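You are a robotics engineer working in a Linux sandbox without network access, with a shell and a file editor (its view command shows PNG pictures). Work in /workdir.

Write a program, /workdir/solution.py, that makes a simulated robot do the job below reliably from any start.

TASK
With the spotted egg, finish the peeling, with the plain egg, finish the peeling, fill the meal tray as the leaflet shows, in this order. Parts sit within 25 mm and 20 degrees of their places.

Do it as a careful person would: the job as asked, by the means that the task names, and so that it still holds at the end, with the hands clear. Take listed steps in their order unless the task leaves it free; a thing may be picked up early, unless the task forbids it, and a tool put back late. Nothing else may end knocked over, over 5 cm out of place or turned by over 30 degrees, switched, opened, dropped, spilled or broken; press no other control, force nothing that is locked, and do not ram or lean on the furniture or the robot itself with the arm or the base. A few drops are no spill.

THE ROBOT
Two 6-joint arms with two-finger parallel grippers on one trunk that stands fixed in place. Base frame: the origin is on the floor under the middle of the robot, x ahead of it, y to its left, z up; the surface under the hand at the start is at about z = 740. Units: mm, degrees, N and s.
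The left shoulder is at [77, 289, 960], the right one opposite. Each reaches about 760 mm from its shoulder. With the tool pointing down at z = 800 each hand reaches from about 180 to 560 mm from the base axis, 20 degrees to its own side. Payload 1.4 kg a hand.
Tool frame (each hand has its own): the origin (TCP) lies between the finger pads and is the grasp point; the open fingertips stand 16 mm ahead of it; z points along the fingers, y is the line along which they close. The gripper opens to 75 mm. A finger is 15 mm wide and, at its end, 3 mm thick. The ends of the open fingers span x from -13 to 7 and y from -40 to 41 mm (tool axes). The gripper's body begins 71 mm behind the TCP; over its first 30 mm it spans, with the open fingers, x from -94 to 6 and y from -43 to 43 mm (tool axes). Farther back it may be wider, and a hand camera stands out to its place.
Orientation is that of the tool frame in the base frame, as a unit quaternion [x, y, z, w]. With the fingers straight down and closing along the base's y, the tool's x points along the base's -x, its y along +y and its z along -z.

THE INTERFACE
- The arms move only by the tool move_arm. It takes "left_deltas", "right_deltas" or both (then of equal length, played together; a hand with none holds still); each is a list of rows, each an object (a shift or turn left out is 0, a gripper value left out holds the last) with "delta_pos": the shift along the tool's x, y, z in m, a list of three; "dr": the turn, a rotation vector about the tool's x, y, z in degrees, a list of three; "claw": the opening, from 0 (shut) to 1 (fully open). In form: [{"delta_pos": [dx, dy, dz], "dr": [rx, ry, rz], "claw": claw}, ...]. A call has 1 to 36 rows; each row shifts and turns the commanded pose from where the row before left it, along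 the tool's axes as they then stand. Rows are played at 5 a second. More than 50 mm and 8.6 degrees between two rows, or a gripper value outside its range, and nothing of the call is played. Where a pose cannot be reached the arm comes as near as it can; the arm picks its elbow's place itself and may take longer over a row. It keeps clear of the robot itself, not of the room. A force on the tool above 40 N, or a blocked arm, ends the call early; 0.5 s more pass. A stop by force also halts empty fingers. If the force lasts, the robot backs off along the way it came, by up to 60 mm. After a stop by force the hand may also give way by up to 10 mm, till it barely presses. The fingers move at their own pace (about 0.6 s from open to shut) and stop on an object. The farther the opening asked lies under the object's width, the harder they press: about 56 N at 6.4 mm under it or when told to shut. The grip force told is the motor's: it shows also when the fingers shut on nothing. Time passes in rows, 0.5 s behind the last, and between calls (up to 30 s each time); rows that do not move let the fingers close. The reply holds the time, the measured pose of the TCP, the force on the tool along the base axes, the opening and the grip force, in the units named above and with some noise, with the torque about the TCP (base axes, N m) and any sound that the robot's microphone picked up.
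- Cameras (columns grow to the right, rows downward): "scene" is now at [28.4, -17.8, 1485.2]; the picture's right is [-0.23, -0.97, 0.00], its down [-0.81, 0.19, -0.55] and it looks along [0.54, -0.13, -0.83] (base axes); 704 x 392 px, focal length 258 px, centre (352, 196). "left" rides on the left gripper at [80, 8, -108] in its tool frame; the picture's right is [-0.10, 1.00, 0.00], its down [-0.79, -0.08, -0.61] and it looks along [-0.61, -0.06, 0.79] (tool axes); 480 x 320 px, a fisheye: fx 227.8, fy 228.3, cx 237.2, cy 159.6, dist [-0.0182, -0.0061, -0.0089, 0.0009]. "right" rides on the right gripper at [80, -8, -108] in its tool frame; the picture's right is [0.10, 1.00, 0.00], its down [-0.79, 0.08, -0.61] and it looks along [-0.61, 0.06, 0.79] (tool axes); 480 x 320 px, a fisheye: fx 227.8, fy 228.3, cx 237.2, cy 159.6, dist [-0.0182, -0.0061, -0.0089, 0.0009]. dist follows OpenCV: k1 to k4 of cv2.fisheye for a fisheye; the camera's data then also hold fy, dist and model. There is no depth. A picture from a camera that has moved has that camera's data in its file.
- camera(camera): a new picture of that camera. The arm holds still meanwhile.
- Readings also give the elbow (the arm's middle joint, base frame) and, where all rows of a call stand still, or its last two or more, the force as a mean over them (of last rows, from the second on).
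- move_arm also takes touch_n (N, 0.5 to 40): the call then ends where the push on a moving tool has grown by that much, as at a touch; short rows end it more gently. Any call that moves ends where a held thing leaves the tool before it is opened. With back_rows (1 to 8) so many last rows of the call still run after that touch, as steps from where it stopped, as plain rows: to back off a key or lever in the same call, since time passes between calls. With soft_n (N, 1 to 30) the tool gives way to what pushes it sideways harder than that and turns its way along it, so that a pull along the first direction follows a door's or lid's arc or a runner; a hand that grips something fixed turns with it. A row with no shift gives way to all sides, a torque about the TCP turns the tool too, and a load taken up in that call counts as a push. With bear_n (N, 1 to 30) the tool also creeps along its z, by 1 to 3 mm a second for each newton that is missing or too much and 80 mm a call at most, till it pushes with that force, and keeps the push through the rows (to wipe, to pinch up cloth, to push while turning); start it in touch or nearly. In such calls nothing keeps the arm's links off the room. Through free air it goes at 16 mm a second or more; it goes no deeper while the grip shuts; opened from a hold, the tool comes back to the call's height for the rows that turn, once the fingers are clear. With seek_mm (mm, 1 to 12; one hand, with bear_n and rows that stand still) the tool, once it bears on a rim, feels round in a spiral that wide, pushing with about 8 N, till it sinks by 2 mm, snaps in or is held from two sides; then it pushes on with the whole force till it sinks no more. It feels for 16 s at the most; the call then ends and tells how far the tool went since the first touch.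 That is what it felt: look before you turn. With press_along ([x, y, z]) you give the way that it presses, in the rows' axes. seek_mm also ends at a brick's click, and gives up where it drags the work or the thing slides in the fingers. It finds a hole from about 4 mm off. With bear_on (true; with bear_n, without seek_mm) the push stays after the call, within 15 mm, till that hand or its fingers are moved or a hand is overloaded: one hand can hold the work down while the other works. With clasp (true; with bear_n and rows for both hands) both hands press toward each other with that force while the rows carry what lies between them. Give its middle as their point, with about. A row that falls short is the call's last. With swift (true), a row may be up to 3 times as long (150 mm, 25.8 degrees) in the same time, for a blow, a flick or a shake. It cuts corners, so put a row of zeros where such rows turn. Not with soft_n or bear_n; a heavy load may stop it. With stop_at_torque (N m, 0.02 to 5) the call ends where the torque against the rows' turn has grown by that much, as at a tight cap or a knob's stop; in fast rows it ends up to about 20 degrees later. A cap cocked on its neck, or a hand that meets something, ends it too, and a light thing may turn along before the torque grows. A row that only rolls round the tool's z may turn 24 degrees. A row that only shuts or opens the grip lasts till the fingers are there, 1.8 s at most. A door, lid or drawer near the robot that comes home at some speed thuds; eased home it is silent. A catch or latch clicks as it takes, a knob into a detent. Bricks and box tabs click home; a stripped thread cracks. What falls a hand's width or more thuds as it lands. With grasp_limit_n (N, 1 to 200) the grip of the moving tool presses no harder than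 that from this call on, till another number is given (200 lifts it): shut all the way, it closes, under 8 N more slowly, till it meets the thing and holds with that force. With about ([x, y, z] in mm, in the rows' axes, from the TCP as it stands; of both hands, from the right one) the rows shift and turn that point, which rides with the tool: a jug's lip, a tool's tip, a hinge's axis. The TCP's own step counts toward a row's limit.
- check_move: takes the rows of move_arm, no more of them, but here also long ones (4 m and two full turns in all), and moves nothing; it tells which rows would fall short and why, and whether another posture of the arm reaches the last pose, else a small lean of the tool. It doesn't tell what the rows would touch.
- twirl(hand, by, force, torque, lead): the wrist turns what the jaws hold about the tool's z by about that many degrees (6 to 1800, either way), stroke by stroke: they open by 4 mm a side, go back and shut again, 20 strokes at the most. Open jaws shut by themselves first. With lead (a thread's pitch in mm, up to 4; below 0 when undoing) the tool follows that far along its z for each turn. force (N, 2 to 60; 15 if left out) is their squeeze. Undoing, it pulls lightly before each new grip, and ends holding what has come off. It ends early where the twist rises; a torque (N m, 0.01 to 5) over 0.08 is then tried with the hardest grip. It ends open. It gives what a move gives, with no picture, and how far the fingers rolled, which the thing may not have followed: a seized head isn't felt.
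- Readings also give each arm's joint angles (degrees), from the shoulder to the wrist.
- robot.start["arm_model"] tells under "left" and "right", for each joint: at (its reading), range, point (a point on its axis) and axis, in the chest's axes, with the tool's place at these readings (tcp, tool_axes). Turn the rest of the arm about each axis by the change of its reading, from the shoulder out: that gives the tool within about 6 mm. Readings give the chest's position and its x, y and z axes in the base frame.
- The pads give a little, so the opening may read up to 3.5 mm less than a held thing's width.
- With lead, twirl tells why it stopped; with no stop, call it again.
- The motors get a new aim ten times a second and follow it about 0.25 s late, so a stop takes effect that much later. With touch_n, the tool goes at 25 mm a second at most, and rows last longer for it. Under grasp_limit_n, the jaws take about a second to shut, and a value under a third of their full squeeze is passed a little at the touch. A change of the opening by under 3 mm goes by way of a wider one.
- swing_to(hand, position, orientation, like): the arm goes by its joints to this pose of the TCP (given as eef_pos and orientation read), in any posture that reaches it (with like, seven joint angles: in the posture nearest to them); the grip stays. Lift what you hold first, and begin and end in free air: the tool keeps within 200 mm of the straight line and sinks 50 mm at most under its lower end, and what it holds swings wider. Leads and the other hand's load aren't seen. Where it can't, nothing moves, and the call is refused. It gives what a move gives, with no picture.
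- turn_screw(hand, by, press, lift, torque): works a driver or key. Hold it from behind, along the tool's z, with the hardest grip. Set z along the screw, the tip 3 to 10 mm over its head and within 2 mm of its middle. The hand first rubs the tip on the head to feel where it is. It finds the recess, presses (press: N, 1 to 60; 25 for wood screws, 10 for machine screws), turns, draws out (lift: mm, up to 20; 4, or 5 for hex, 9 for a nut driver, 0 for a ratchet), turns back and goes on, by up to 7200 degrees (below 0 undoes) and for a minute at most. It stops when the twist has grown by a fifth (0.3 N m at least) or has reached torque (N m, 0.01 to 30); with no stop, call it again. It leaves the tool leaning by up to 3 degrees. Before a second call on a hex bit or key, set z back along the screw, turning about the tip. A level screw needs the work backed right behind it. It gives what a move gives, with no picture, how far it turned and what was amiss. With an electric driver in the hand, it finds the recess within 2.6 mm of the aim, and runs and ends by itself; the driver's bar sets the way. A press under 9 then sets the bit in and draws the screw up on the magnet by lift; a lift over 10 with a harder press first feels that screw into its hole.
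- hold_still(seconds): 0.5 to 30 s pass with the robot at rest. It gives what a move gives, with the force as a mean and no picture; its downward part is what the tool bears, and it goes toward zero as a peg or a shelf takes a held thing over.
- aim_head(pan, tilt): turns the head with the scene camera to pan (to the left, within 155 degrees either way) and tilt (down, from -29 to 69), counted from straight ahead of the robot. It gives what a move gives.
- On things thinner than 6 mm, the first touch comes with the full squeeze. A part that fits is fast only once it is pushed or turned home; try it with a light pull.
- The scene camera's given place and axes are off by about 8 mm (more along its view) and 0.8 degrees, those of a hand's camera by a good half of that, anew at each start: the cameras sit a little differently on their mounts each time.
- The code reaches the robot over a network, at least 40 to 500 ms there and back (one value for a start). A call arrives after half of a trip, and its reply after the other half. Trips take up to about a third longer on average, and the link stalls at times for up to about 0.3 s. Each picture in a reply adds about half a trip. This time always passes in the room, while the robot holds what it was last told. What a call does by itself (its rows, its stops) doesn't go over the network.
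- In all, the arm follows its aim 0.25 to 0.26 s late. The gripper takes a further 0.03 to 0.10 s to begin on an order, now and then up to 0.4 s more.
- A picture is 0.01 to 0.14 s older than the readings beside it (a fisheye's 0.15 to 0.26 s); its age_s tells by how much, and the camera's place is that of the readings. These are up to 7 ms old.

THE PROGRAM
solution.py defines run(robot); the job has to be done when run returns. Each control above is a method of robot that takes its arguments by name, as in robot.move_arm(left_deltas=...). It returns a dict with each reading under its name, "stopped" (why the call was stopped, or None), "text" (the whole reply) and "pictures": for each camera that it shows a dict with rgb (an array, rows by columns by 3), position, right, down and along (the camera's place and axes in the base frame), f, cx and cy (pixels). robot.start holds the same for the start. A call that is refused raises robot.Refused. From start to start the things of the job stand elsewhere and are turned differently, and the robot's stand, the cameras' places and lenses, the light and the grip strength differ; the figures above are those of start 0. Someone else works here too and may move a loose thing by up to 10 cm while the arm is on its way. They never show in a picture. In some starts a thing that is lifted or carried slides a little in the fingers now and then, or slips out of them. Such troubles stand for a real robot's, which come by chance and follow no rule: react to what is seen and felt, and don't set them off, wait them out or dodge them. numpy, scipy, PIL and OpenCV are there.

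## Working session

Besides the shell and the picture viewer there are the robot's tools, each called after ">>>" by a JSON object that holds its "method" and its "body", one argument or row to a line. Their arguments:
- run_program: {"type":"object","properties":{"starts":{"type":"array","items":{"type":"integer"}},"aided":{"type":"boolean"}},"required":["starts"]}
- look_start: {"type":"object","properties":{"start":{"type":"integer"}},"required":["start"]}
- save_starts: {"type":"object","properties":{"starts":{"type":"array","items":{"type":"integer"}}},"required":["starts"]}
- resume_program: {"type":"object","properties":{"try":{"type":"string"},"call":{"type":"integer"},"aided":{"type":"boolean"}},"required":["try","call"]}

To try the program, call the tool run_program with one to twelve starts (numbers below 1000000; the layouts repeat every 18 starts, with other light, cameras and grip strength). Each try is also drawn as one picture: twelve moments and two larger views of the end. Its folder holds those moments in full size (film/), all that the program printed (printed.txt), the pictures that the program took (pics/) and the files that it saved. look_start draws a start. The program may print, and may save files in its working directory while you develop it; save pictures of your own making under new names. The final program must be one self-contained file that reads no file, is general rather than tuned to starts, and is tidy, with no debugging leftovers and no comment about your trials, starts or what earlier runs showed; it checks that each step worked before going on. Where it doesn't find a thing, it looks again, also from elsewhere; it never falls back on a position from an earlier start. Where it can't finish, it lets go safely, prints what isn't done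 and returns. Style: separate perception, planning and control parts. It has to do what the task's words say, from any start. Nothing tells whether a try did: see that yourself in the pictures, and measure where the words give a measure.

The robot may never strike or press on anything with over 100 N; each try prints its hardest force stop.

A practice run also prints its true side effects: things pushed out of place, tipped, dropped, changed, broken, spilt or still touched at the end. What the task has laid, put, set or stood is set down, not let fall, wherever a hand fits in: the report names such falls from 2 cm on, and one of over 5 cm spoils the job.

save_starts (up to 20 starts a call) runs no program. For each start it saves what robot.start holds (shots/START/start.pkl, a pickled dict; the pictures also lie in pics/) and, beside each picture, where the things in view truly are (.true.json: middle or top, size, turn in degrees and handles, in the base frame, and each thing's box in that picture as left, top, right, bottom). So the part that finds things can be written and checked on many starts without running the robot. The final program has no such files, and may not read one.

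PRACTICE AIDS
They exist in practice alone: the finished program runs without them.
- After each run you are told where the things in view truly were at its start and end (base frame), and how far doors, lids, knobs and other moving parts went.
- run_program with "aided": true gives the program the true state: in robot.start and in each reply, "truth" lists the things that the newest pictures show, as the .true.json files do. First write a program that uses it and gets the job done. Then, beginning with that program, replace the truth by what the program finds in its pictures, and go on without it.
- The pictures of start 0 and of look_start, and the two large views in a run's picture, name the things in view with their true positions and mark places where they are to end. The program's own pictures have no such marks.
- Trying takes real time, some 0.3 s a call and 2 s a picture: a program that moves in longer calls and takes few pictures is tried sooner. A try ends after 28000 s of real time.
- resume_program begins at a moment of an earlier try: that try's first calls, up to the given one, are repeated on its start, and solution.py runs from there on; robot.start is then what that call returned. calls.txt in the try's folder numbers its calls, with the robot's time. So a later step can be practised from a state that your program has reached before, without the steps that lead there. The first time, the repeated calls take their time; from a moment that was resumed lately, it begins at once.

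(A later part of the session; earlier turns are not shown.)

```bash
cd /workdir && sed -n 1,330p src/b_perception.py
```

```text
# ======================================================================
# Perception
# ======================================================================

TABLE_TINT = np.array([-0.20, 0.21])    # log(red / green), log(blue / green) where steel is neutral
WORK_AREA = np.array([[200.0, -680.0], [920.0, 520.0]])
SEARCH_REACH = 130.0                    # how far from its last place a hand's camera looks for a thing
FOOD_REACHES = (12, 7, 4, 2.5, 2)       # how many pixels away a fit looks for edges, round by round
VESSEL_REACHES = (20, *FOOD_REACHES)
LOOKALIKES = ((DISH,), (TRAY,), (PLATTER,), (ROLL,), (TUB,), (EGG, TEMPEH, TANGERINE))      # the kinds of each colour


def camera_pose(picture):
    u, _, vt = np.linalg.svd(np.array([picture['right'], picture['down'], picture['along']], float).T)
    T = shift(picture['position'])
    T[:3, :3] = u @ vt
    return T


def sample(image, pixels):
    """Values of an image at pixel places; zero outside it."""
    return map_coordinates(np.asarray(image, np.float32), [pixels[..., 1], pixels[..., 0]], order=1, cval=0)


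class View:
    """One picture with its camera's model and its colours."""

    def __init__(self, picture, pose, tint=TABLE_TINT):
        self.rgb = np.asarray(picture['rgb'])[..., :3]
        self.pose = pose
        self.focal = np.array([picture['f'], picture.get('fy', picture['f'])], float)
        self.centre = np.array([picture['cx'], picture['cy']], float)
        self.fisheye = np.array(picture['dist'], float) if picture.get('model') == 'fisheye' else None
        smooth = cv2.GaussianBlur(self.rgb.astype(np.float32), (0, 0), 0.6)
        self.brightness = smooth.max(-1)
        self.log_brightness = np.log(self.brightness + 6)
        logs = np.log(smooth + 6)
        self.log_red = logs[..., 0]
        ratios = logs[..., [0, 2]] - logs[..., [1]]
        self.tint = self._table_tint(ratios, tint)
        self.red, self.blue = np.moveaxis(ratios - self.tint + TABLE_TINT, -1, 0)
        black = (self.brightness < 12) | ((self.brightness < 50) & (np.hypot(self.red, self.blue) < 0.14))
        self.seen = cv2.dilate(black.astype(np.uint8), np.ones((3, 3))) == 0

    def _table_tint(self, ratios, fallback):
        """The table's colour in this picture, which gives the white balance."""
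        rows, columns = (grid.astype(int) for grid in combinations(*(np.arange(0, n, 4) for n in ratios.shape[:2])))
        pixels = np.c_[columns, rows]
        ground = self.on_plane(pixels, TABLE_Z)[:, :2]
        usable = ((ground > WORK_AREA[0]) & (ground < WORK_AREA[1])).all(1) & (self.brightness[rows, columns] > 40)
        colours = ratios[rows, columns][usable]
        blueness = colours[:, 1] - colours[:, 0]
        blueness[colours[:, 1] < -0.04] = 0
        if np.sum(blueness > 0.18) < 120:
            return fallback
        return np.median(colours[blueness > np.percentile(blueness[blueness > 0.18], 80) - 0.06], 0)

    def moved(self, change):
        """The same picture with its camera's pose changed."""
        other = copy(self)
        other.pose = change @ self.pose
        return other

    def _distort(self, angle):
        return 1 + np.polyval(np.r_[self.fisheye[::-1], 0], angle ** 2)

    def project(self, points):
        local = (points - at(self.pose)) @ self.pose[:3, :3]
        if self.fisheye is None:
            return local[..., :2] / np.maximum(local[..., 2:], 1e-3) * self.focal + self.centre
        angle = np.minimum(np.arctan2(norm(local[..., :2]), local[..., 2]), 1.5)
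        return unit(local[..., :2]) * (angle * self._distort(angle))[..., None] * self.focal + self.centre

    def rays(self, pixels):
        plane = (pixels - self.centre) / self.focal
        if self.fisheye is None:
            local = unit(np.concatenate([plane, np.ones_like(plane[..., :1])], -1))
        else:
            angle = norm(plane)
            for _ in range(6):
                angle = norm(plane) / self._distort(angle)
            local = np.concatenate([unit(plane) * np.sin(angle)[..., None], np.cos(angle)[..., None]], -1)
        return local @ self.pose[:3, :3].T

    def along_to_plane(self, directions, z):
        return at(self.pose) + directions * (z - at(self.pose)[2]) / np.minimum(directions[..., 2:], -1e-3)

    def on_plane(self, pixels, z):
        return self.along_to_plane(self.rays(pixels), z)

    def hide(self, points, margin=2):
        """Mark what lies behind a convex body as not seen."""
        mask = np.zeros(self.seen.shape, np.uint8)
        cv2.fillPoly(mask, [np.round(self.project(silhouette(self, points)[0])).astype(np.int32)], 1)
        self.seen = self.seen & (cv2.dilate(mask, np.ones((2 * margin + 1,) * 2)) == 0)

    @cached_property
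    def orange(self):
        """Egg shell, tempeh and tangerine, with spots and glints filled in."""
        orange = (ramp(self.red - self.blue, 0.2, 0.55) * ramp(self.red, 0.02, 0.16)
                  * ramp(self.red + self.blue, 0.5, 0.3))
        return cv2.morphologyEx(orange, cv2.MORPH_CLOSE, np.ones((3, 3))) if self.fisheye is not None else orange

    @cached_property
    def pale(self):
        """Egg white, the inside of loose shell, steel and paper."""
        return ramp(self.red, -0.3, -0.08) * ramp(self.blue, 0.14, 0.06) * (1 - self.orange)

    def colour_of(self, kind):
        """How well each pixel's colour suits a kind, from 0 to 1."""
        red, blue = self.red, self.blue
        if kind is TRAY:
            return ramp(np.hypot(red, blue), 0.27, 0.05)
        if kind is PLATTER:
            return ramp(np.hypot(red - 0.07, blue + 0.13), 0.27, 0.05)
        if kind is DISH:
            return ramp(red + blue, -0.05, -0.45) * ramp(red - blue, 0.2, 0.05)
        if kind is ROLL:
            return ramp(red + blue, -0.08, -0.5) * ramp(red, 0.14, 0.02) * ramp(red - blue, -0.05, 0.15)
        if kind is TUB:
            return ramp(red + blue, 0.08, 0.7)
        if kind is EGG:
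            return self.orange + 0.5 * self.pale
        return self.orange


# ---------------------------------------------------------------- outlines

def silhouette(view, points, spacing=3.0):
    """Evenly spaced points on the silhouette of a convex body, and its direction there."""
    offsets = points - at(view.pose)
    ahead = unit(unit(offsets).mean(0))
    across = unit(np.cross(ahead, np.eye(3)[np.argmin(abs(ahead))]))
    flat = np.c_[offsets @ across, offsets @ np.cross(ahead, across)] / np.maximum(offsets @ ahead, 1.0)[:, None]
    hull = cv2.convexHull((flat * 1000).astype(np.float32), returnPoints=False)[:, 0]
    return along_loop(points[hull], spacing)


def along_loop(corners, spacing):
    loop = np.vstack([corners, corners[:1]])
    run = np.r_[0, np.cumsum(norm(np.diff(loop, axis=0)))]
    stations = np.linspace(0, run[-1], max(24, int(run[-1] / spacing)), endpoint=False)

    def point(where):
        return np.stack([np.interp(where % run[-1], run, column) for column in loop.T], -1)

    return point(stations), unit(point(stations + 1.5) - point(stations - 1.5))


def image_normals(view, points, directions, inside):
    """Pixels of points on an edge, and the unit normals there that lead away from `inside`."""
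    pixels = view.project(points)
    tangents = unit(view.project(points + directions) - pixels)
    normals = np.c_[tangents[:, 1], -tangents[:, 0]]
    away = pixels - view.project(points + 2 * unit(inside - points))
    return pixels, normals * np.where(dot(normals, away) < 0, -1, 1)[:, None]


def find_steps(image, seen, pixels, normals, reach, least, either_way=False):
    """Along each normal, the place where the image falls most steeply; and which places count."""
    offsets = np.arange(-reach - 2.5, reach + 2.6, 0.5)
    line = pixels[:, None] + normals[:, None] * offsets[:, None]
    kernel = np.array([1, 2, 2, 2, 0, -2, -2, -2, -1]) / 7
    window = np.lib.stride_tricks.sliding_window_view
    fall = window(sample(image, line), len(kernel), axis=1) @ kernel
    fall = abs(fall) if either_way else fall
    fall[~window(sample(seen, line) > 0.99, len(kernel), axis=1).all(-1)] = np.nan
    offsets = offsets[4:-4]
    peak = np.nan_to_num(fall * (1 - 0.3 * (offsets / reach) ** 2)).argmax(1).clip(1, len(offsets) - 2)
    before, top, after = (fall[np.arange(len(pixels)), peak + k] for k in (-1, 0, 1))
    found = (top > least) & (top > 0.95 * before) & (top > 0.95 * after)
    fine = np.nan_to_num(0.25 * (before - after) / np.minimum(before - 2 * top + after, -1e-6)).clip(-0.5, 0.5)
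    return pixels + normals * (offsets[peak] + fine)[:, None], found


def tray_seams():
    """Points, directions and middles of the edges of the tray's compartments (its own frame)."""
    _, _, corner, hollows = HOLLOWS[TRAY]
    loops = [rounded_rectangle(length, width, corner, TRAY.half[2]) + [x, y, 0] for x, y, length, width in hollows]
    seams = [(*along_loop(loop, 8.0), loop.mean(0)) for loop in loops]
    return np.concatenate([np.broadcast_arrays(*seam) for seam in seams], 1)


TRAY_SEAMS = tray_seams()


def seams_in_view(view, pose):
    """Points on the tray's seams, their pixels and the normals there."""
    points, directions, middles = TRAY_SEAMS
    points = transform(pose, points)
    return points, *image_normals(view, points, transform(attitude(pose), directions), transform(pose, middles))


def in_sight(view, pixels, normals):
    return np.minimum(sample(view.seen, pixels - 3 * normals), sample(view.seen, pixels + 3 * normals)) > 0.99


def outline_of(view, kind, pose):
    """Points whose silhouette has a thing's colour. Of the tub, they are on its label or its wall or both, whichever show."""
    if kind is TUB:
        to_camera = unit(transform(inverse(pose), at(view.pose)[None]))
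        wall = transform(pose, 19 * unit(to_camera * [1, 1, 0]) - 5 * Z)
        if to_camera[0, 2] < 0.15:
            return transform(pose, TUB_WALL)
        if to_camera[0, 2] < 0.65 and sample(view.seen, view.project(wall))[0] > 0.5:
            return transform(pose, np.vstack([TUB.outline, TUB_WALL]))
    return transform(pose, kind.outline)


def outline_edges(view, kind, pose, reach):
    """Points on a thing's outline, the picture's edges near them, the normals there,
    which edges were found, and how surely each should show: an egg's white and the tub's lid are faint."""
    body = outline_of(view, kind, pose)
    points, directions = silhouette(view, body, max(2.5, kind.size[0] / 55))
    pixels, normals = image_normals(view, points, directions, body.mean(0))
    visible = in_sight(view, pixels, normals)
    local = transform(inverse(pose), points)
    if kind is EGG:
        faint = is_bare(local)
        edges, found = find_steps(view.orange, view.seen, pixels, normals, reach, 0.3)
        white_edges, white_found = find_steps(view.log_red, view.seen, pixels, normals, min(reach, 5), 0.12)
        edges[faint], found[faint] = white_edges[faint], white_found[faint]
    else:
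        faint = (local[:, 2] > 3.5) & (kind is TUB and local[:, 2].min() < 0)
        edges, found = find_steps(view.colour_of(kind), view.seen, pixels, normals, reach, 0.15)
    return points, edges, normals, found, visible * np.where(faint & ~found, 0.3, 1)


def inner_edges(view, kind, pose, reach):
    """Like outline_edges, for the edges within the outline: the tray's seams and the edge of an egg's shell."""
    if kind is TRAY and reach <= 4:
        points, pixels, normals = seams_in_view(view, pose)
        edges, found = find_steps(view.log_brightness, view.seen, pixels, normals, reach, 0.06, True)
        yield points[found], edges[found], normals[found]
    if kind is EGG:
        corners = SHELL_EDGE * [0.7, 1]
        run = np.r_[0, np.cumsum(norm(np.diff(corners, axis=0)))]
        around, from_tip = (np.interp(np.arange(0, run[-1], 4), run, column) for column in SHELL_EDGE.T)
        points, outward = on_egg(around, from_tip)
        points, outward = transform(pose, points), transform(attitude(pose), outward)
        directions = unit(np.gradient(points, axis=0))
        pixels, normals = image_normals(view, points, directions, points + np.cross(outward, directions))
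        edges, found = find_steps(view.orange, view.seen, pixels, normals, reach, 0.3, True)
        found &= dot(outward, unit(at(view.pose) - points)) > 0.35
        yield points[found], edges[found], normals[found]


@dataclass
class Fit:
    pose: np.ndarray
    agreeing: float     # share of the visible outline that lies on an edge
    visible: float      # share of the outline that is visible


def fit_outline(view, kind, guess, spread, reaches, scale=1.0):
    """Move a guessed pose until the kind's outline lies on the picture's edges.
    `spread` holds the likely errors of the guess: three shifts and three turns."""
    sized = guess * [scale, scale, scale, 1]
    step = np.zeros(6)
    firmness = np.diag(1 / np.square(spread, dtype=float))
    for reach in reaches:
        pose = nudged(sized, step)
        points, edges, normals, found, visible = outline_edges(view, kind, pose, reach)
        parts = [(points[found], edges[found], normals[found]), *inner_edges(view, kind, pose, reach)]
        points, edges, normals = (np.vstack(column) for column in zip(*parts))
        local = transform(inverse(pose), points)
        softness = max(0.6, reach / 4)
        for _ in range(5):
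            trials = nudged(sized, step + np.vstack([np.zeros(6), 0.05 * np.eye(6)]))
            misses = dot(view.project(transform(trials, local)) - edges, normals)
            slopes = (misses[1:] - misses[0]) / 0.05
            weighted = slopes * min(0.4, 12 / (len(points) + 1)) / (softness ** 2 + misses[0] ** 2)
            step = step - np.linalg.solve(weighted @ slopes.T + firmness, weighted @ misses[0] + firmness @ step)
    agreeing = np.sum(abs(misses[0, :found.sum()]) < 1 + view.focal[0] / norm(at(guess) - at(view.pose)))
    return Fit(nudged(guess, step), min(1.0, agreeing / max(visible.sum(), 1)), visible.mean())


def seam_strength(view, pose, offsets=np.zeros((1, 3))):
    """How sharply the picture changes across the tray's seams, for each offset from a pose."""
    points, _, normals = seams_in_view(view, pose)
    sides = view.project(points + offsets[:, None]) + np.array([1.2, -1.2])[:, None, None, None] * normals
    steps, seen = abs(np.subtract(*sample(view.log_brightness, sides))), sample(view.seen, sides).min(0)
    return dot(steps.clip(max=0.2), seen) / (seen.sum(-1) + 10)


def fit_tray(view, guess, spread):
    """Fit of the tray by its outline and its seams. A part of the outline leaves it free
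    to slide, so fits also start from the places nearby where the seams show best."""
    offsets = ground_grid(np.zeros(3), 16, 1.6).reshape(-1, 3)
    strength, fits = seam_strength(view, guess, offsets), [fit_outline(view, TRAY, guess, spread, VESSEL_REACHES)]
    for _ in range(3):
        best = offsets[strength.argmax()]
        fits.append(fit_outline(view, TRAY, shift(best) @ guess, spread, (4, 4, 2.5, 2)))
        strength[norm(offsets - best) < 6] = 0
    fit = max(fits, key=lambda fit: seam_strength(view, fit.pose)[0] * (1 + fit.agreeing))
    return Fit(fit.pose, (fit.agreeing + ramp(seam_strength(view, fit.pose)[0], 0.06, 0.15)) / 2,
               (fit.visible + sample(view.seen, seams_in_view(view, fit.pose)[1]).mean()) / 2)


# ---------------------------------------------------------------- searching

def footprint(view, body, grid):
    """Mask of the grid points that a convex body covers in the picture."""
    cell = grid[1, 0, 0] - grid[0, 0, 0]
    shadow = (view.along_to_plane(unit(body - at(view.pose)), grid[0, 0, 2]) - grid[0, 0])[:, 1::-1] / cell
    mask = np.zeros(grid.shape[:2], np.uint8)
    cv2.fillConvexPoly(mask, cv2.convexHull(np.round(shadow.clip(-999, 999) * 16).astype(np.int32)), 1, shift=4)
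    return mask


def correlate(image, template):
    return cv2.filter2D(image.astype(np.float32), -1, template.astype(np.float32), borderType=cv2.BORDER_CONSTANT)


def behind_leaflet(view, leaflet, points):
    """Which points the leaflet, with its printed foods, hides from the camera."""
    face = inverse(leaflet @ turn(Y, LEAFLET_LEAN))
    points, camera = transform(face, points), at(face @ view.pose)
    share = camera[0] / np.minimum(camera[0] - points[..., :1], -1e-6)
    crossing = camera + share * (points - camera)
    return (points[..., 0] > 0) & (abs(crossing[..., 1]) < LEAFLET_WIDTH / 2 + 10) & (crossing[..., 2] < LEAFLET_LENGTH + 10)


def search(view, kind, middle, reach, leaflet=None, most=4):
    """Level poses within `reach` of `middle` whose silhouette has the kind's colour, best first."""
    cell = (5.0 if kind in HOLLOWS else 2.5) * (1 if view.fisheye is not None else 1.3)
    radius = 1.25 * np.hypot(*kind.half[:2]) + 18
    grid = ground_grid(middle, np.add(reach, radius), cell)
    pixels = view.project(grid)
```

```bash
cd /workdir && cmp solution.py tmp/solution_069.py && echo same && wc -l solution.py && python -c "import ast;ast.parse(open('solution.py').read())" && grep -nE "open\(|imwrite|pickle|truth|np\.save|np\.load|TODO|debug" solution.py | head -20; ls runs | tail -14
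```

```text
same
2790 solution.py
2764:        def lower_and_open():
067_start292
068_start292
069_start296
069_start297
069_start298
069_start299
069_start300
069_start301
070_start302
070_start303
070_start304
070_start305
070_start306
070_start307
```

```bash
cd /workdir && cat runs/070_start307/printed.txt | head -60; ls runs/070_start307/pics | head -60; cat dev/pics.py
```

```text
Setback: the dish is not where it was expected
Setback: the dish is not where it was expected
Setback: the spotted egg is not where it was expected
Setback: the spotted egg is nowhere to be seen
Setback: the spotted egg is not where it was expected
Setback: the spotted egg is not where it was expected
Setback: the dish is not where it was expected
Setback: the spotted egg is not where it was expected
Setback: the spotted egg is not where it was expected
Setback: the spotted egg is not where it was expected
Setback: the spotted egg is not where it was expected
Setback: the spotted egg is not where it was expected
Setback: the spotted egg is nowhere to be seen
Setback: the spotted egg is not where it was expected
Setback: the spotted egg is nowhere to be seen
Not done: the spotted egg is not peeled; the plain egg is not peeled; the spotted egg is not in its place; the plain egg is not in its place; the first roll is not in its place; the second roll is not in its place; the tempeh is not in its place; the tub is not in its place; the tangerine is not in its place.
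000_left.json
000_left.png
000_right.json
000_right.png
000_scene.json
000_scene.png
005_scene.json
005_scene.png
007_scene.json
007_scene.png
009_scene.json
009_scene.png
011_scene.json
011_scene.png
014_left.json
014_left.png
018_left.json
018_left.png
023_right.json
023_right.png
027_right.json
027_right.png
032_left.json
032_left.png
040_left.json
040_left.png
044_scene.json
044_scene.png
046_scene.json
046_scene.png
048_scene.json
048_scene.png
050_scene.json
050_scene.png
053_left.json
053_left.png
057_left.json
057_left.png
062_right.json
062_right.png
066_right.json
066_right.png
071_left.json
071_left.png
079_left.json
079_left.png
082_left.json
082_left.png
091_right.json
091_right.png
095_scene.json
095_scene.png
098_right.json
098_right.png
102_scene.json
102_scene.png
105_left.json
105_left.png
109_scene.json
109_scene.png
# pics.py RUN FROMCALL TOCALL cols scale [step]: the program's own pictures
import sys,glob,cv2,json,os,numpy as np
run,a,b,cols,sc=sys.argv[1],int(sys.argv[2]),int(sys.argv[3]),int(sys.argv[4]),float(sys.argv[5]); st=int(sys.argv[6]) if len(sys.argv)>6 else 1
fs=sorted([f for f in glob.glob(f'/workdir/runs/{run}/pics/*.png') if a<=int(os.path.basename(f).split('_')[0])<=b],key=lambda f:int(os.path.basename(f).split('_')[0]))[::st]
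ims=[]
for f in fs:
    im=cv2.resize(cv2.imread(f),(int(480*sc),int(320*sc)),interpolation=cv2.INTER_AREA); j=json.load(open(f[:-3]+'json'))
    cv2.putText(im,os.path.basename(f)[:-4]+' '+str(np.round(j['position']).astype(int).tolist()),(3,12),0,.4,(0,255,255),1); ims.append(im)
while len(ims)%cols: ims.append(0*ims[0])
cv2.imwrite('/workdir/tmp/a.png',np.vstack([np.hstack(ims[i:i+cols]) for i in range(0,len(ims),cols)])); print(len(fs))
```

```bash
cd /workdir && python dev/pics.py 070_start307 0 60 4 0.9 && grep -nE "^(class|def) |^    def " src/b_perception.py
```

```text
19
14:def camera_pose(picture):
21:def sample(image, pixels):
26:class View:
29:    def __init__(self, picture, pose, tint=TABLE_TINT):
46:    def _table_tint(self, ratios, fallback):
59:    def moved(self, change):
65:    def _distort(self, angle):
68:    def project(self, points):
75:    def rays(self, pixels):
86:    def along_to_plane(self, directions, z):
89:    def on_plane(self, pixels, z):
92:    def hide(self, points, margin=2):
99:    def orange(self):
106:    def pale(self):
110:    def colour_of(self, kind):
130:def silhouette(view, points, spacing=3.0):
140:def along_loop(corners, spacing):
145:    def point(where):
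151:def image_normals(view, points, directions, inside):
160:def find_steps(image, seen, pixels, normals, reach, least, either_way=False):
177:def tray_seams():
188:def seams_in_view(view, pose):
195:def in_sight(view, pixels, normals):
199:def outline_of(view, kind, pose):
211:def outline_edges(view, kind, pose, reach):
230:def inner_edges(view, kind, pose, reach):
250:class Fit:
256:def fit_outline(view, kind, guess, spread, reaches, scale=1.0):
279:def seam_strength(view, pose, offsets=np.zeros((1, 3))):
287:def fit_tray(view, guess, spread):
303:def footprint(view, body, grid):
312:def correlate(image, template):
316:def behind_leaflet(view, leaflet, points):
325:def search(view, kind, middle, reach, leaflet=None, most=4):
353:def tray_direction(view, pose):
359:    def roughness(candidate):
366:def tub_stance(view, table, tub, position):
386:def leaflet_points(across, up):
393:def find_leaflet(view):
417:def egg_pixels(view, poses):
423:def egg_matches(view, poses, offsets):
437:def fit_egg(view, egg, position, height_doubt):
448:    def likely(poses):
464:def egg_match(view, pose):
468:def spottiness(view, pose):
479:def note_litter(view, table):
492:def raggedness(view, egg):
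503:def litter_at(table, points, radius):
516:def mount_error(view, tool):
532:    def finger_pixels(trial):
543:def hide_hand(view, tool, opening):
554:def share_in_view(view, table, thing):
559:def is_plausible(view, kind, fit, trust=0.0):
571:def turned_like(pose, kind, earlier):
577:def fit_close_up(view, table, thing, guess, doubt):
592:def is_obstructed(table, food, pose):
599:def guesses_round(view, table, thing, reach):
601:    def found(middle):
613:def find_close_up(view, table, thing, doubt, reach):
617:    def fits_from(guesses, doubt):
627:    def quality(fit):
643:def levelling_step(table, thing, pose, tool):
650:def note_pose(table, thing, pose):
658:def steadied(view, egg, fit):
667:def push_back_leaflet(table, food):
675:def fit_held(view, thing, tool):
683:def hide_food(view, food):
687:def gap_to(thing, position):
693:def without_neighbours(view, table, thing, position):
704:def unhidden(view, table, thing, position):
723:def is_telling(thing, fit, tool):
731:def inspect(view, table, tool, doubt, wanted=(), held=None):
734:    def near(things, limit):
761:def tell_eggs_apart(view, table):
768:def colour_misfit(view, kind, pose):
775:def find_alike(view, table, things, ruled_out):
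799:def survey(view, table, wanted, ruled_out=()):
```

View /workdir/tmp/a.png

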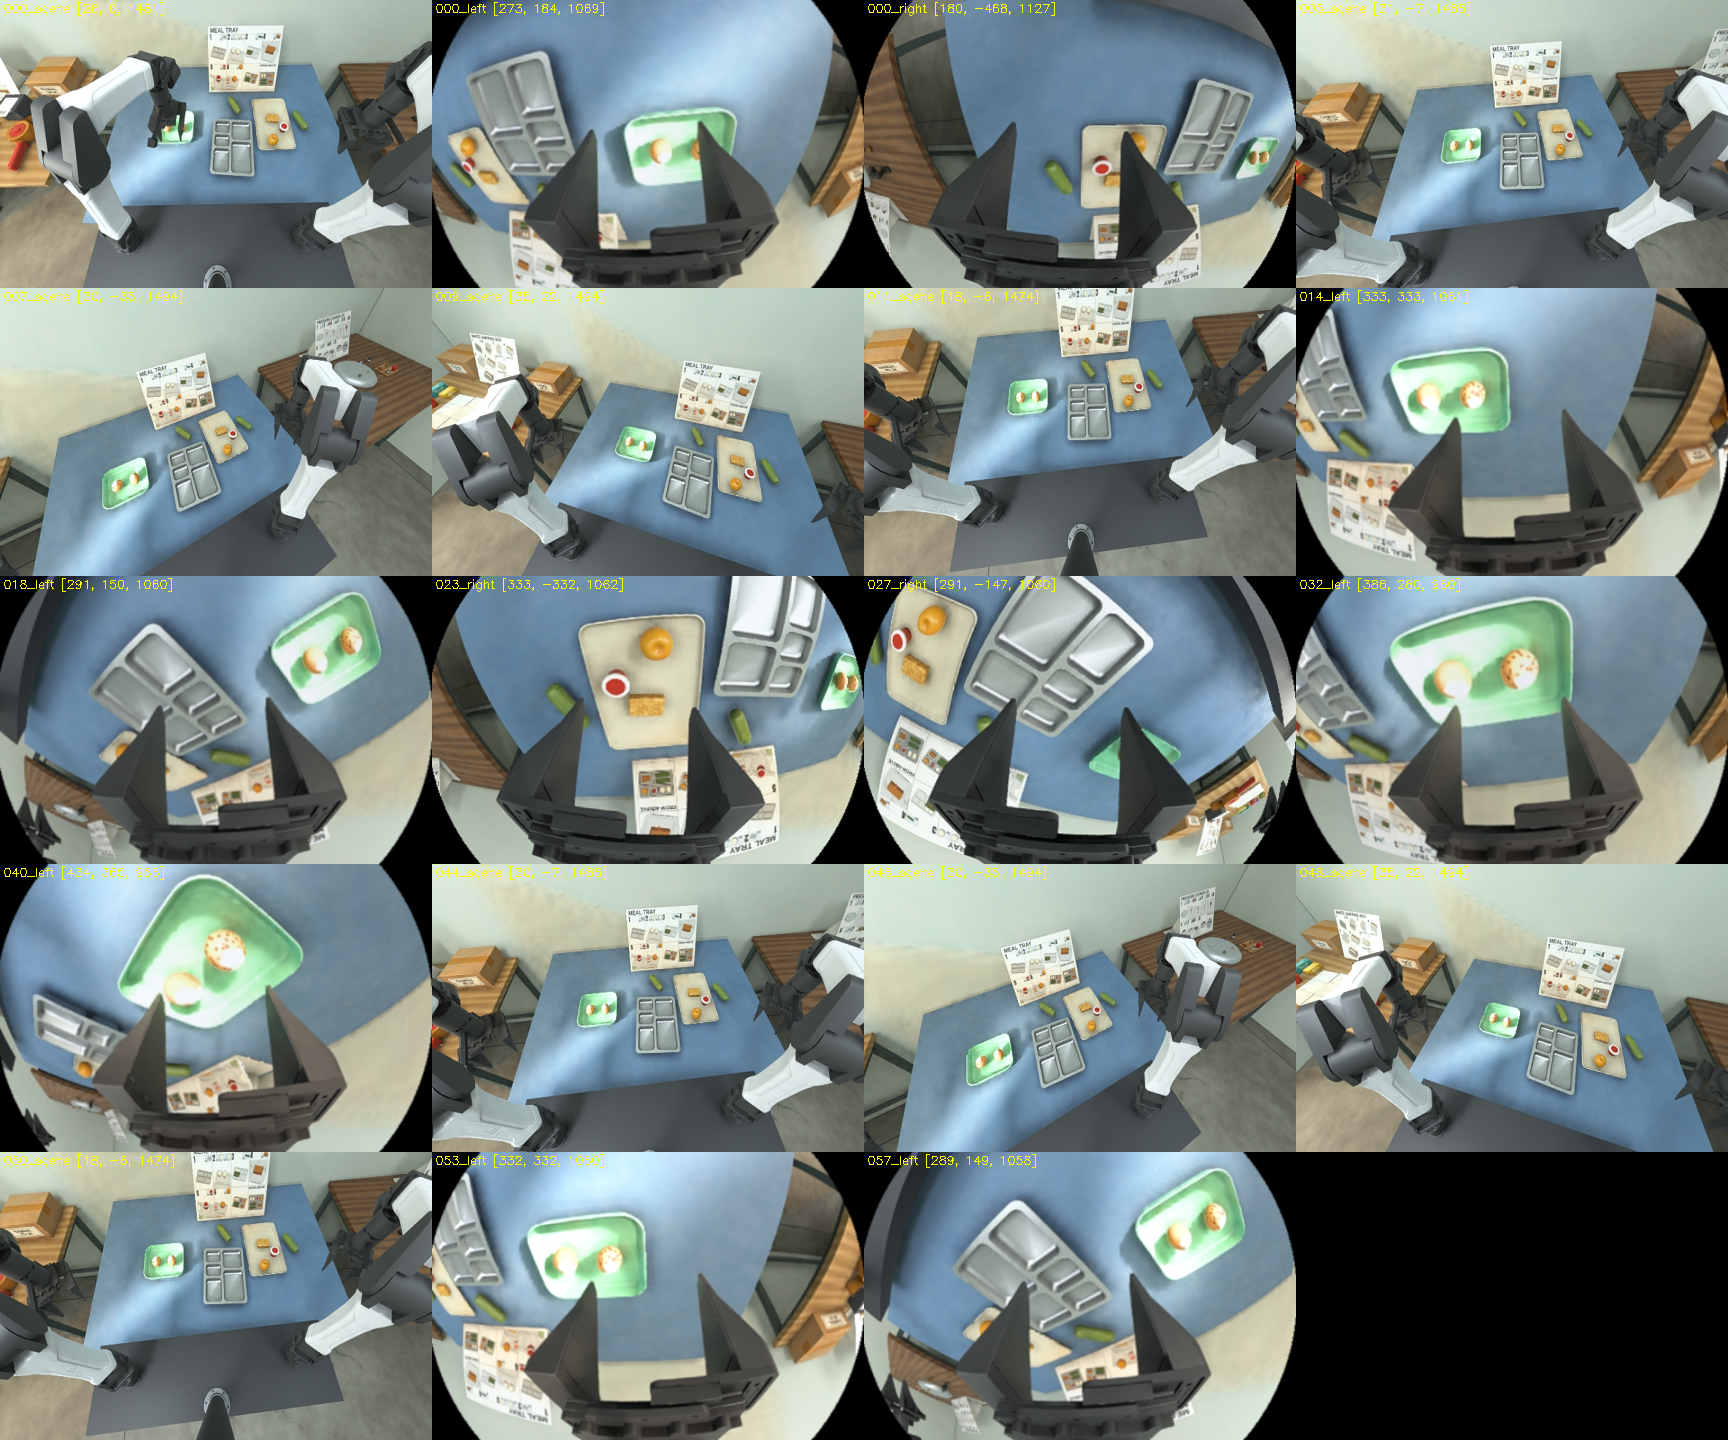

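```bash
cd /workdir && sed -n 1,352p src/b_perception.py
```

```text
# ======================================================================
# Perception
# ======================================================================

TABLE_TINT = np.array([-0.20, 0.21])    # log(red / green), log(blue / green) where steel is neutral
WORK_AREA = np.array([[200.0, -680.0], [920.0, 520.0]])
SEARCH_REACH = 130.0                    # how far from its last place a hand's camera looks for a thing
FOOD_REACHES = (12, 7, 4, 2.5, 2)       # how many pixels away a fit looks for edges, round by round
VESSEL_REACHES = (20, *FOOD_REACHES)
LOOKALIKES = ((DISH,), (TRAY,), (PLATTER,), (ROLL,), (TUB,), (EGG, TEMPEH, TANGERINE))      # the kinds of each colour


def camera_pose(picture):
    u, _, vt = np.linalg.svd(np.array([picture['right'], picture['down'], picture['along']], float).T)
    T = shift(picture['position'])
    T[:3, :3] = u @ vt
    return T


def sample(image, pixels):
    """Values of an image at pixel places; zero outside it."""
    return map_coordinates(np.asarray(image, np.float32), [pixels[..., 1], pixels[..., 0]], order=1, cval=0)


class View:
    """One picture with its camera's model and its colours."""

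    def __init__(self, picture, pose, tint=TABLE_TINT):
        self.rgb = np.asarray(picture['rgb'])[..., :3]
        self.pose = pose
        self.focal = np.array([picture['f'], picture.get('fy', picture['f'])], float)
        self.centre = np.array([picture['cx'], picture['cy']], float)
        self.fisheye = np.array(picture['dist'], float) if picture.get('model') == 'fisheye' else None
        smooth = cv2.GaussianBlur(self.rgb.astype(np.float32), (0, 0), 0.6)
        self.brightness = smooth.max(-1)
        self.log_brightness = np.log(self.brightness + 6)
        logs = np.log(smooth + 6)
        self.log_red = logs[..., 0]
        ratios = logs[..., [0, 2]] - logs[..., [1]]
        self.tint = self._table_tint(ratios, tint)
        self.red, self.blue = np.moveaxis(ratios - self.tint + TABLE_TINT, -1, 0)
        black = (self.brightness < 12) | ((self.brightness < 50) & (np.hypot(self.red, self.blue) < 0.14))
        self.seen = cv2.dilate(black.astype(np.uint8), np.ones((3, 3))) == 0

    def _table_tint(self, ratios, fallback):
        """The table's colour in this picture, which gives the white balance."""
        rows, columns = (grid.astype(int) for grid in combinations(*(np.arange(0, n, 4) for n in ratios.shape[:2])))
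        pixels = np.c_[columns, rows]
        ground = self.on_plane(pixels, TABLE_Z)[:, :2]
        usable = ((ground > WORK_AREA[0]) & (ground < WORK_AREA[1])).all(1) & (self.brightness[rows, columns] > 40)
        colours = ratios[rows, columns][usable]
        blueness = colours[:, 1] - colours[:, 0]
        blueness[colours[:, 1] < -0.04] = 0
        if np.sum(blueness > 0.18) < 120:
            return fallback
        return np.median(colours[blueness > np.percentile(blueness[blueness > 0.18], 80) - 0.06], 0)

    def moved(self, change):
        """The same picture with its camera's pose changed."""
        other = copy(self)
        other.pose = change @ self.pose
        return other

    def _distort(self, angle):
        return 1 + np.polyval(np.r_[self.fisheye[::-1], 0], angle ** 2)

    def project(self, points):
        local = (points - at(self.pose)) @ self.pose[:3, :3]
        if self.fisheye is None:
            return local[..., :2] / np.maximum(local[..., 2:], 1e-3) * self.focal + self.centre
        angle = np.minimum(np.arctan2(norm(local[..., :2]), local[..., 2]), 1.5)
        return unit(local[..., :2]) * (angle * self._distort(angle))[..., None] * self.focal + self.centre

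    def rays(self, pixels):
        plane = (pixels - self.centre) / self.focal
        if self.fisheye is None:
            local = unit(np.concatenate([plane, np.ones_like(plane[..., :1])], -1))
        else:
            angle = norm(plane)
            for _ in range(6):
                angle = norm(plane) / self._distort(angle)
            local = np.concatenate([unit(plane) * np.sin(angle)[..., None], np.cos(angle)[..., None]], -1)
        return local @ self.pose[:3, :3].T

    def along_to_plane(self, directions, z):
        return at(self.pose) + directions * (z - at(self.pose)[2]) / np.minimum(directions[..., 2:], -1e-3)

    def on_plane(self, pixels, z):
        return self.along_to_plane(self.rays(pixels), z)

    def hide(self, points, margin=2):
        """Mark what lies behind a convex body as not seen."""
        mask = np.zeros(self.seen.shape, np.uint8)
        cv2.fillPoly(mask, [np.round(self.project(silhouette(self, points)[0])).astype(np.int32)], 1)
        self.seen = self.seen & (cv2.dilate(mask, np.ones((2 * margin + 1,) * 2)) == 0)

    @cached_property
    def orange(self):
        """Egg shell, tempeh and tangerine, with spots and glints filled in."""
        orange = (ramp(self.red - self.blue, 0.2, 0.55) * ramp(self.red, 0.02, 0.16)
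                  * ramp(self.red + self.blue, 0.5, 0.3))
        return cv2.morphologyEx(orange, cv2.MORPH_CLOSE, np.ones((3, 3))) if self.fisheye is not None else orange

    @cached_property
    def pale(self):
        """Egg white, the inside of loose shell, steel and paper."""
        return ramp(self.red, -0.3, -0.08) * ramp(self.blue, 0.14, 0.06) * (1 - self.orange)

    def colour_of(self, kind):
        """How well each pixel's colour suits a kind, from 0 to 1."""
        red, blue = self.red, self.blue
        if kind is TRAY:
            return ramp(np.hypot(red, blue), 0.27, 0.05)
        if kind is PLATTER:
            return ramp(np.hypot(red - 0.07, blue + 0.13), 0.27, 0.05)
        if kind is DISH:
            return ramp(red + blue, -0.05, -0.45) * ramp(red - blue, 0.2, 0.05)
        if kind is ROLL:
            return ramp(red + blue, -0.08, -0.5) * ramp(red, 0.14, 0.02) * ramp(red - blue, -0.05, 0.15)
        if kind is TUB:
            return ramp(red + blue, 0.08, 0.7)
        if kind is EGG:
            return self.orange + 0.5 * self.pale
        return self.orange


# ---------------------------------------------------------------- outlines

def silhouette(view, points, spacing=3.0):
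    """Evenly spaced points on the silhouette of a convex body, and its direction there."""
    offsets = points - at(view.pose)
    ahead = unit(unit(offsets).mean(0))
    across = unit(np.cross(ahead, np.eye(3)[np.argmin(abs(ahead))]))
    flat = np.c_[offsets @ across, offsets @ np.cross(ahead, across)] / np.maximum(offsets @ ahead, 1.0)[:, None]
    hull = cv2.convexHull((flat * 1000).astype(np.float32), returnPoints=False)[:, 0]
    return along_loop(points[hull], spacing)


def along_loop(corners, spacing):
    loop = np.vstack([corners, corners[:1]])
    run = np.r_[0, np.cumsum(norm(np.diff(loop, axis=0)))]
    stations = np.linspace(0, run[-1], max(24, int(run[-1] / spacing)), endpoint=False)

    def point(where):
        return np.stack([np.interp(where % run[-1], run, column) for column in loop.T], -1)

    return point(stations), unit(point(stations + 1.5) - point(stations - 1.5))


def image_normals(view, points, directions, inside):
    """Pixels of points on an edge, and the unit normals there that lead away from `inside`."""
    pixels = view.project(points)
    tangents = unit(view.project(points + directions) - pixels)
    normals = np.c_[tangents[:, 1], -tangents[:, 0]]
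    away = pixels - view.project(points + 2 * unit(inside - points))
    return pixels, normals * np.where(dot(normals, away) < 0, -1, 1)[:, None]


def find_steps(image, seen, pixels, normals, reach, least, either_way=False):
    """Along each normal, the place where the image falls most steeply; and which places count."""
    offsets = np.arange(-reach - 2.5, reach + 2.6, 0.5)
    line = pixels[:, None] + normals[:, None] * offsets[:, None]
    kernel = np.array([1, 2, 2, 2, 0, -2, -2, -2, -1]) / 7
    window = np.lib.stride_tricks.sliding_window_view
    fall = window(sample(image, line), len(kernel), axis=1) @ kernel
    fall = abs(fall) if either_way else fall
    fall[~window(sample(seen, line) > 0.99, len(kernel), axis=1).all(-1)] = np.nan
    offsets = offsets[4:-4]
    peak = np.nan_to_num(fall * (1 - 0.3 * (offsets / reach) ** 2)).argmax(1).clip(1, len(offsets) - 2)
    before, top, after = (fall[np.arange(len(pixels)), peak + k] for k in (-1, 0, 1))
    found = (top > least) & (top > 0.95 * before) & (top > 0.95 * after)
    fine = np.nan_to_num(0.25 * (before - after) / np.minimum(before - 2 * top + after, -1e-6)).clip(-0.5, 0.5)
    return pixels + normals * (offsets[peak] + fine)[:, None], found


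def tray_seams():
    """Points, directions and middles of the edges of the tray's compartments (its own frame)."""
    _, _, corner, hollows = HOLLOWS[TRAY]
    loops = [rounded_rectangle(length, width, corner, TRAY.half[2]) + [x, y, 0] for x, y, length, width in hollows]
    seams = [(*along_loop(loop, 8.0), loop.mean(0)) for loop in loops]
    return np.concatenate([np.broadcast_arrays(*seam) for seam in seams], 1)


TRAY_SEAMS = tray_seams()


def seams_in_view(view, pose):
    """Points on the tray's seams, their pixels and the normals there."""
    points, directions, middles = TRAY_SEAMS
    points = transform(pose, points)
    return points, *image_normals(view, points, transform(attitude(pose), directions), transform(pose, middles))


def in_sight(view, pixels, normals):
    return np.minimum(sample(view.seen, pixels - 3 * normals), sample(view.seen, pixels + 3 * normals)) > 0.99


def outline_of(view, kind, pose):
    """Points whose silhouette has a thing's colour. Of the tub, they are on its label or its wall or both, whichever show."""
    if kind is TUB:
        to_camera = unit(transform(inverse(pose), at(view.pose)[None]))
        wall = transform(pose, 19 * unit(to_camera * [1, 1, 0]) - 5 * Z)
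        if to_camera[0, 2] < 0.15:
            return transform(pose, TUB_WALL)
        if to_camera[0, 2] < 0.65 and sample(view.seen, view.project(wall))[0] > 0.5:
            return transform(pose, np.vstack([TUB.outline, TUB_WALL]))
    return transform(pose, kind.outline)


def outline_edges(view, kind, pose, reach):
    """Points on a thing's outline, the picture's edges near them, the normals there,
    which edges were found, and how surely each should show: an egg's white and the tub's lid are faint."""
    body = outline_of(view, kind, pose)
    points, directions = silhouette(view, body, max(2.5, kind.size[0] / 55))
    pixels, normals = image_normals(view, points, directions, body.mean(0))
    visible = in_sight(view, pixels, normals)
    local = transform(inverse(pose), points)
    if kind is EGG:
        faint = is_bare(local)
        edges, found = find_steps(view.orange, view.seen, pixels, normals, reach, 0.3)
        white_edges, white_found = find_steps(view.log_red, view.seen, pixels, normals, min(reach, 5), 0.12)
        edges[faint], found[faint] = white_edges[faint], white_found[faint]
    else:
        faint = (local[:, 2] > 3.5) & (kind is TUB and local[:, 2].min() < 0)
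        edges, found = find_steps(view.colour_of(kind), view.seen, pixels, normals, reach, 0.15)
    return points, edges, normals, found, visible * np.where(faint & ~found, 0.3, 1)


def inner_edges(view, kind, pose, reach):
    """Like outline_edges, for the edges within the outline: the tray's seams and the edge of an egg's shell."""
    if kind is TRAY and reach <= 4:
        points, pixels, normals = seams_in_view(view, pose)
        edges, found = find_steps(view.log_brightness, view.seen, pixels, normals, reach, 0.06, True)
        yield points[found], edges[found], normals[found]
    if kind is EGG:
        corners = SHELL_EDGE * [0.7, 1]
        run = np.r_[0, np.cumsum(norm(np.diff(corners, axis=0)))]
        around, from_tip = (np.interp(np.arange(0, run[-1], 4), run, column) for column in SHELL_EDGE.T)
        points, outward = on_egg(around, from_tip)
        points, outward = transform(pose, points), transform(attitude(pose), outward)
        directions = unit(np.gradient(points, axis=0))
        pixels, normals = image_normals(view, points, directions, points + np.cross(outward, directions))
        edges, found = find_steps(view.orange, view.seen, pixels, normals, reach, 0.3, True)
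        found &= dot(outward, unit(at(view.pose) - points)) > 0.35
        yield points[found], edges[found], normals[found]


@dataclass
class Fit:
    pose: np.ndarray
    agreeing: float     # share of the visible outline that lies on an edge
    visible: float      # share of the outline that is visible


def fit_outline(view, kind, guess, spread, reaches, scale=1.0):
    """Move a guessed pose until the kind's outline lies on the picture's edges.
    `spread` holds the likely errors of the guess: three shifts and three turns."""
    sized = guess * [scale, scale, scale, 1]
    step = np.zeros(6)
    firmness = np.diag(1 / np.square(spread, dtype=float))
    for reach in reaches:
        pose = nudged(sized, step)
        points, edges, normals, found, visible = outline_edges(view, kind, pose, reach)
        parts = [(points[found], edges[found], normals[found]), *inner_edges(view, kind, pose, reach)]
        points, edges, normals = (np.vstack(column) for column in zip(*parts))
        local = transform(inverse(pose), points)
        softness = max(0.6, reach / 4)
        for _ in range(5):
            trials = nudged(sized, step + np.vstack([np.zeros(6), 0.05 * np.eye(6)]))
            misses = dot(view.project(transform(trials, local)) - edges, normals)
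            slopes = (misses[1:] - misses[0]) / 0.05
            weighted = slopes * min(0.4, 12 / (len(points) + 1)) / (softness ** 2 + misses[0] ** 2)
            step = step - np.linalg.solve(weighted @ slopes.T + firmness, weighted @ misses[0] + firmness @ step)
    agreeing = np.sum(abs(misses[0, :found.sum()]) < 1 + view.focal[0] / norm(at(guess) - at(view.pose)))
    return Fit(nudged(guess, step), min(1.0, agreeing / max(visible.sum(), 1)), visible.mean())


def seam_strength(view, pose, offsets=np.zeros((1, 3))):
    """How sharply the picture changes across the tray's seams, for each offset from a pose."""
    points, _, normals = seams_in_view(view, pose)
    sides = view.project(points + offsets[:, None]) + np.array([1.2, -1.2])[:, None, None, None] * normals
    steps, seen = abs(np.subtract(*sample(view.log_brightness, sides))), sample(view.seen, sides).min(0)
    return dot(steps.clip(max=0.2), seen) / (seen.sum(-1) + 10)


def fit_tray(view, guess, spread):
    """Fit of the tray by its outline and its seams. A part of the outline leaves it free
    to slide, so fits also start from the places nearby where the seams show best."""
    offsets = ground_grid(np.zeros(3), 16, 1.6).reshape(-1, 3)
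    strength, fits = seam_strength(view, guess, offsets), [fit_outline(view, TRAY, guess, spread, VESSEL_REACHES)]
    for _ in range(3):
        best = offsets[strength.argmax()]
        fits.append(fit_outline(view, TRAY, shift(best) @ guess, spread, (4, 4, 2.5, 2)))
        strength[norm(offsets - best) < 6] = 0
    fit = max(fits, key=lambda fit: seam_strength(view, fit.pose)[0] * (1 + fit.agreeing))
    return Fit(fit.pose, (fit.agreeing + ramp(seam_strength(view, fit.pose)[0], 0.06, 0.15)) / 2,
               (fit.visible + sample(view.seen, seams_in_view(view, fit.pose)[1]).mean()) / 2)


# ---------------------------------------------------------------- searching

def footprint(view, body, grid):
    """Mask of the grid points that a convex body covers in the picture."""
    cell = grid[1, 0, 0] - grid[0, 0, 0]
    shadow = (view.along_to_plane(unit(body - at(view.pose)), grid[0, 0, 2]) - grid[0, 0])[:, 1::-1] / cell
    mask = np.zeros(grid.shape[:2], np.uint8)
    cv2.fillConvexPoly(mask, cv2.convexHull(np.round(shadow.clip(-999, 999) * 16).astype(np.int32)), 1, shift=4)
    return mask


def correlate(image, template):
    return cv2.filter2D(image.astype(np.float32), -1, template.astype(np.float32), borderType=cv2.BORDER_CONSTANT)


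def behind_leaflet(view, leaflet, points):
    """Which points the leaflet, with its printed foods, hides from the camera."""
    face = inverse(leaflet @ turn(Y, LEAFLET_LEAN))
    points, camera = transform(face, points), at(face @ view.pose)
    share = camera[0] / np.minimum(camera[0] - points[..., :1], -1e-6)
    crossing = camera + share * (points - camera)
    return (points[..., 0] > 0) & (abs(crossing[..., 1]) < LEAFLET_WIDTH / 2 + 10) & (crossing[..., 2] < LEAFLET_LENGTH + 10)


def search(view, kind, middle, reach, leaflet=None, most=4):
    """Level poses within `reach` of `middle` whose silhouette has the kind's colour, best first."""
    cell = (5.0 if kind in HOLLOWS else 2.5) * (1 if view.fisheye is not None else 1.3)
    radius = 1.25 * np.hypot(*kind.half[:2]) + 18
    grid = ground_grid(middle, np.add(reach, radius), cell)
    pixels = view.project(grid)
    seen = sample(view.seen, pixels)
    if leaflet is not None:
        seen *= ~behind_leaflet(view, leaflet, grid)
    colour = sample(view.colour_of(kind), pixels) * seen
    patch = ground_grid(middle, radius, cell)
    yaws = np.arange(0, min(kind.period, 180), {ROLL: 10, TEMPEH: 15, EGG: 30}.get(kind, 6)) if kind.period else [0]
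    scores = []
    for yaw in yaws:
        inside = footprint(view, outline_of(view, kind, level(middle, yaw)), patch)
        ring = cv2.dilate(inside, np.ones((7, 7))) - cv2.dilate(inside, np.ones((3, 3)))
        scores.append(correlate(2 * colour - seen, inside / inside.sum())
                      - 0.7 * correlate(ramp(colour, 0.5, 1), ring / ring.sum()))
    best = np.where((abs(grid - middle)[..., :2] <= reach).all(-1), np.max(scores, 0), -1)
    hits = []
    while len(hits) < most and best.max() > 0.05:
        spot = np.unravel_index(best.argmax(), best.shape)
        pose = level(grid[spot], yaws[np.argmax([score[spot] for score in scores])])
        hits.append((float(best[spot]), pose))
        best[(abs(transform(inverse(pose), grid)) < 1.3 * kind.half).all(-1)] = -1
    return hits
```

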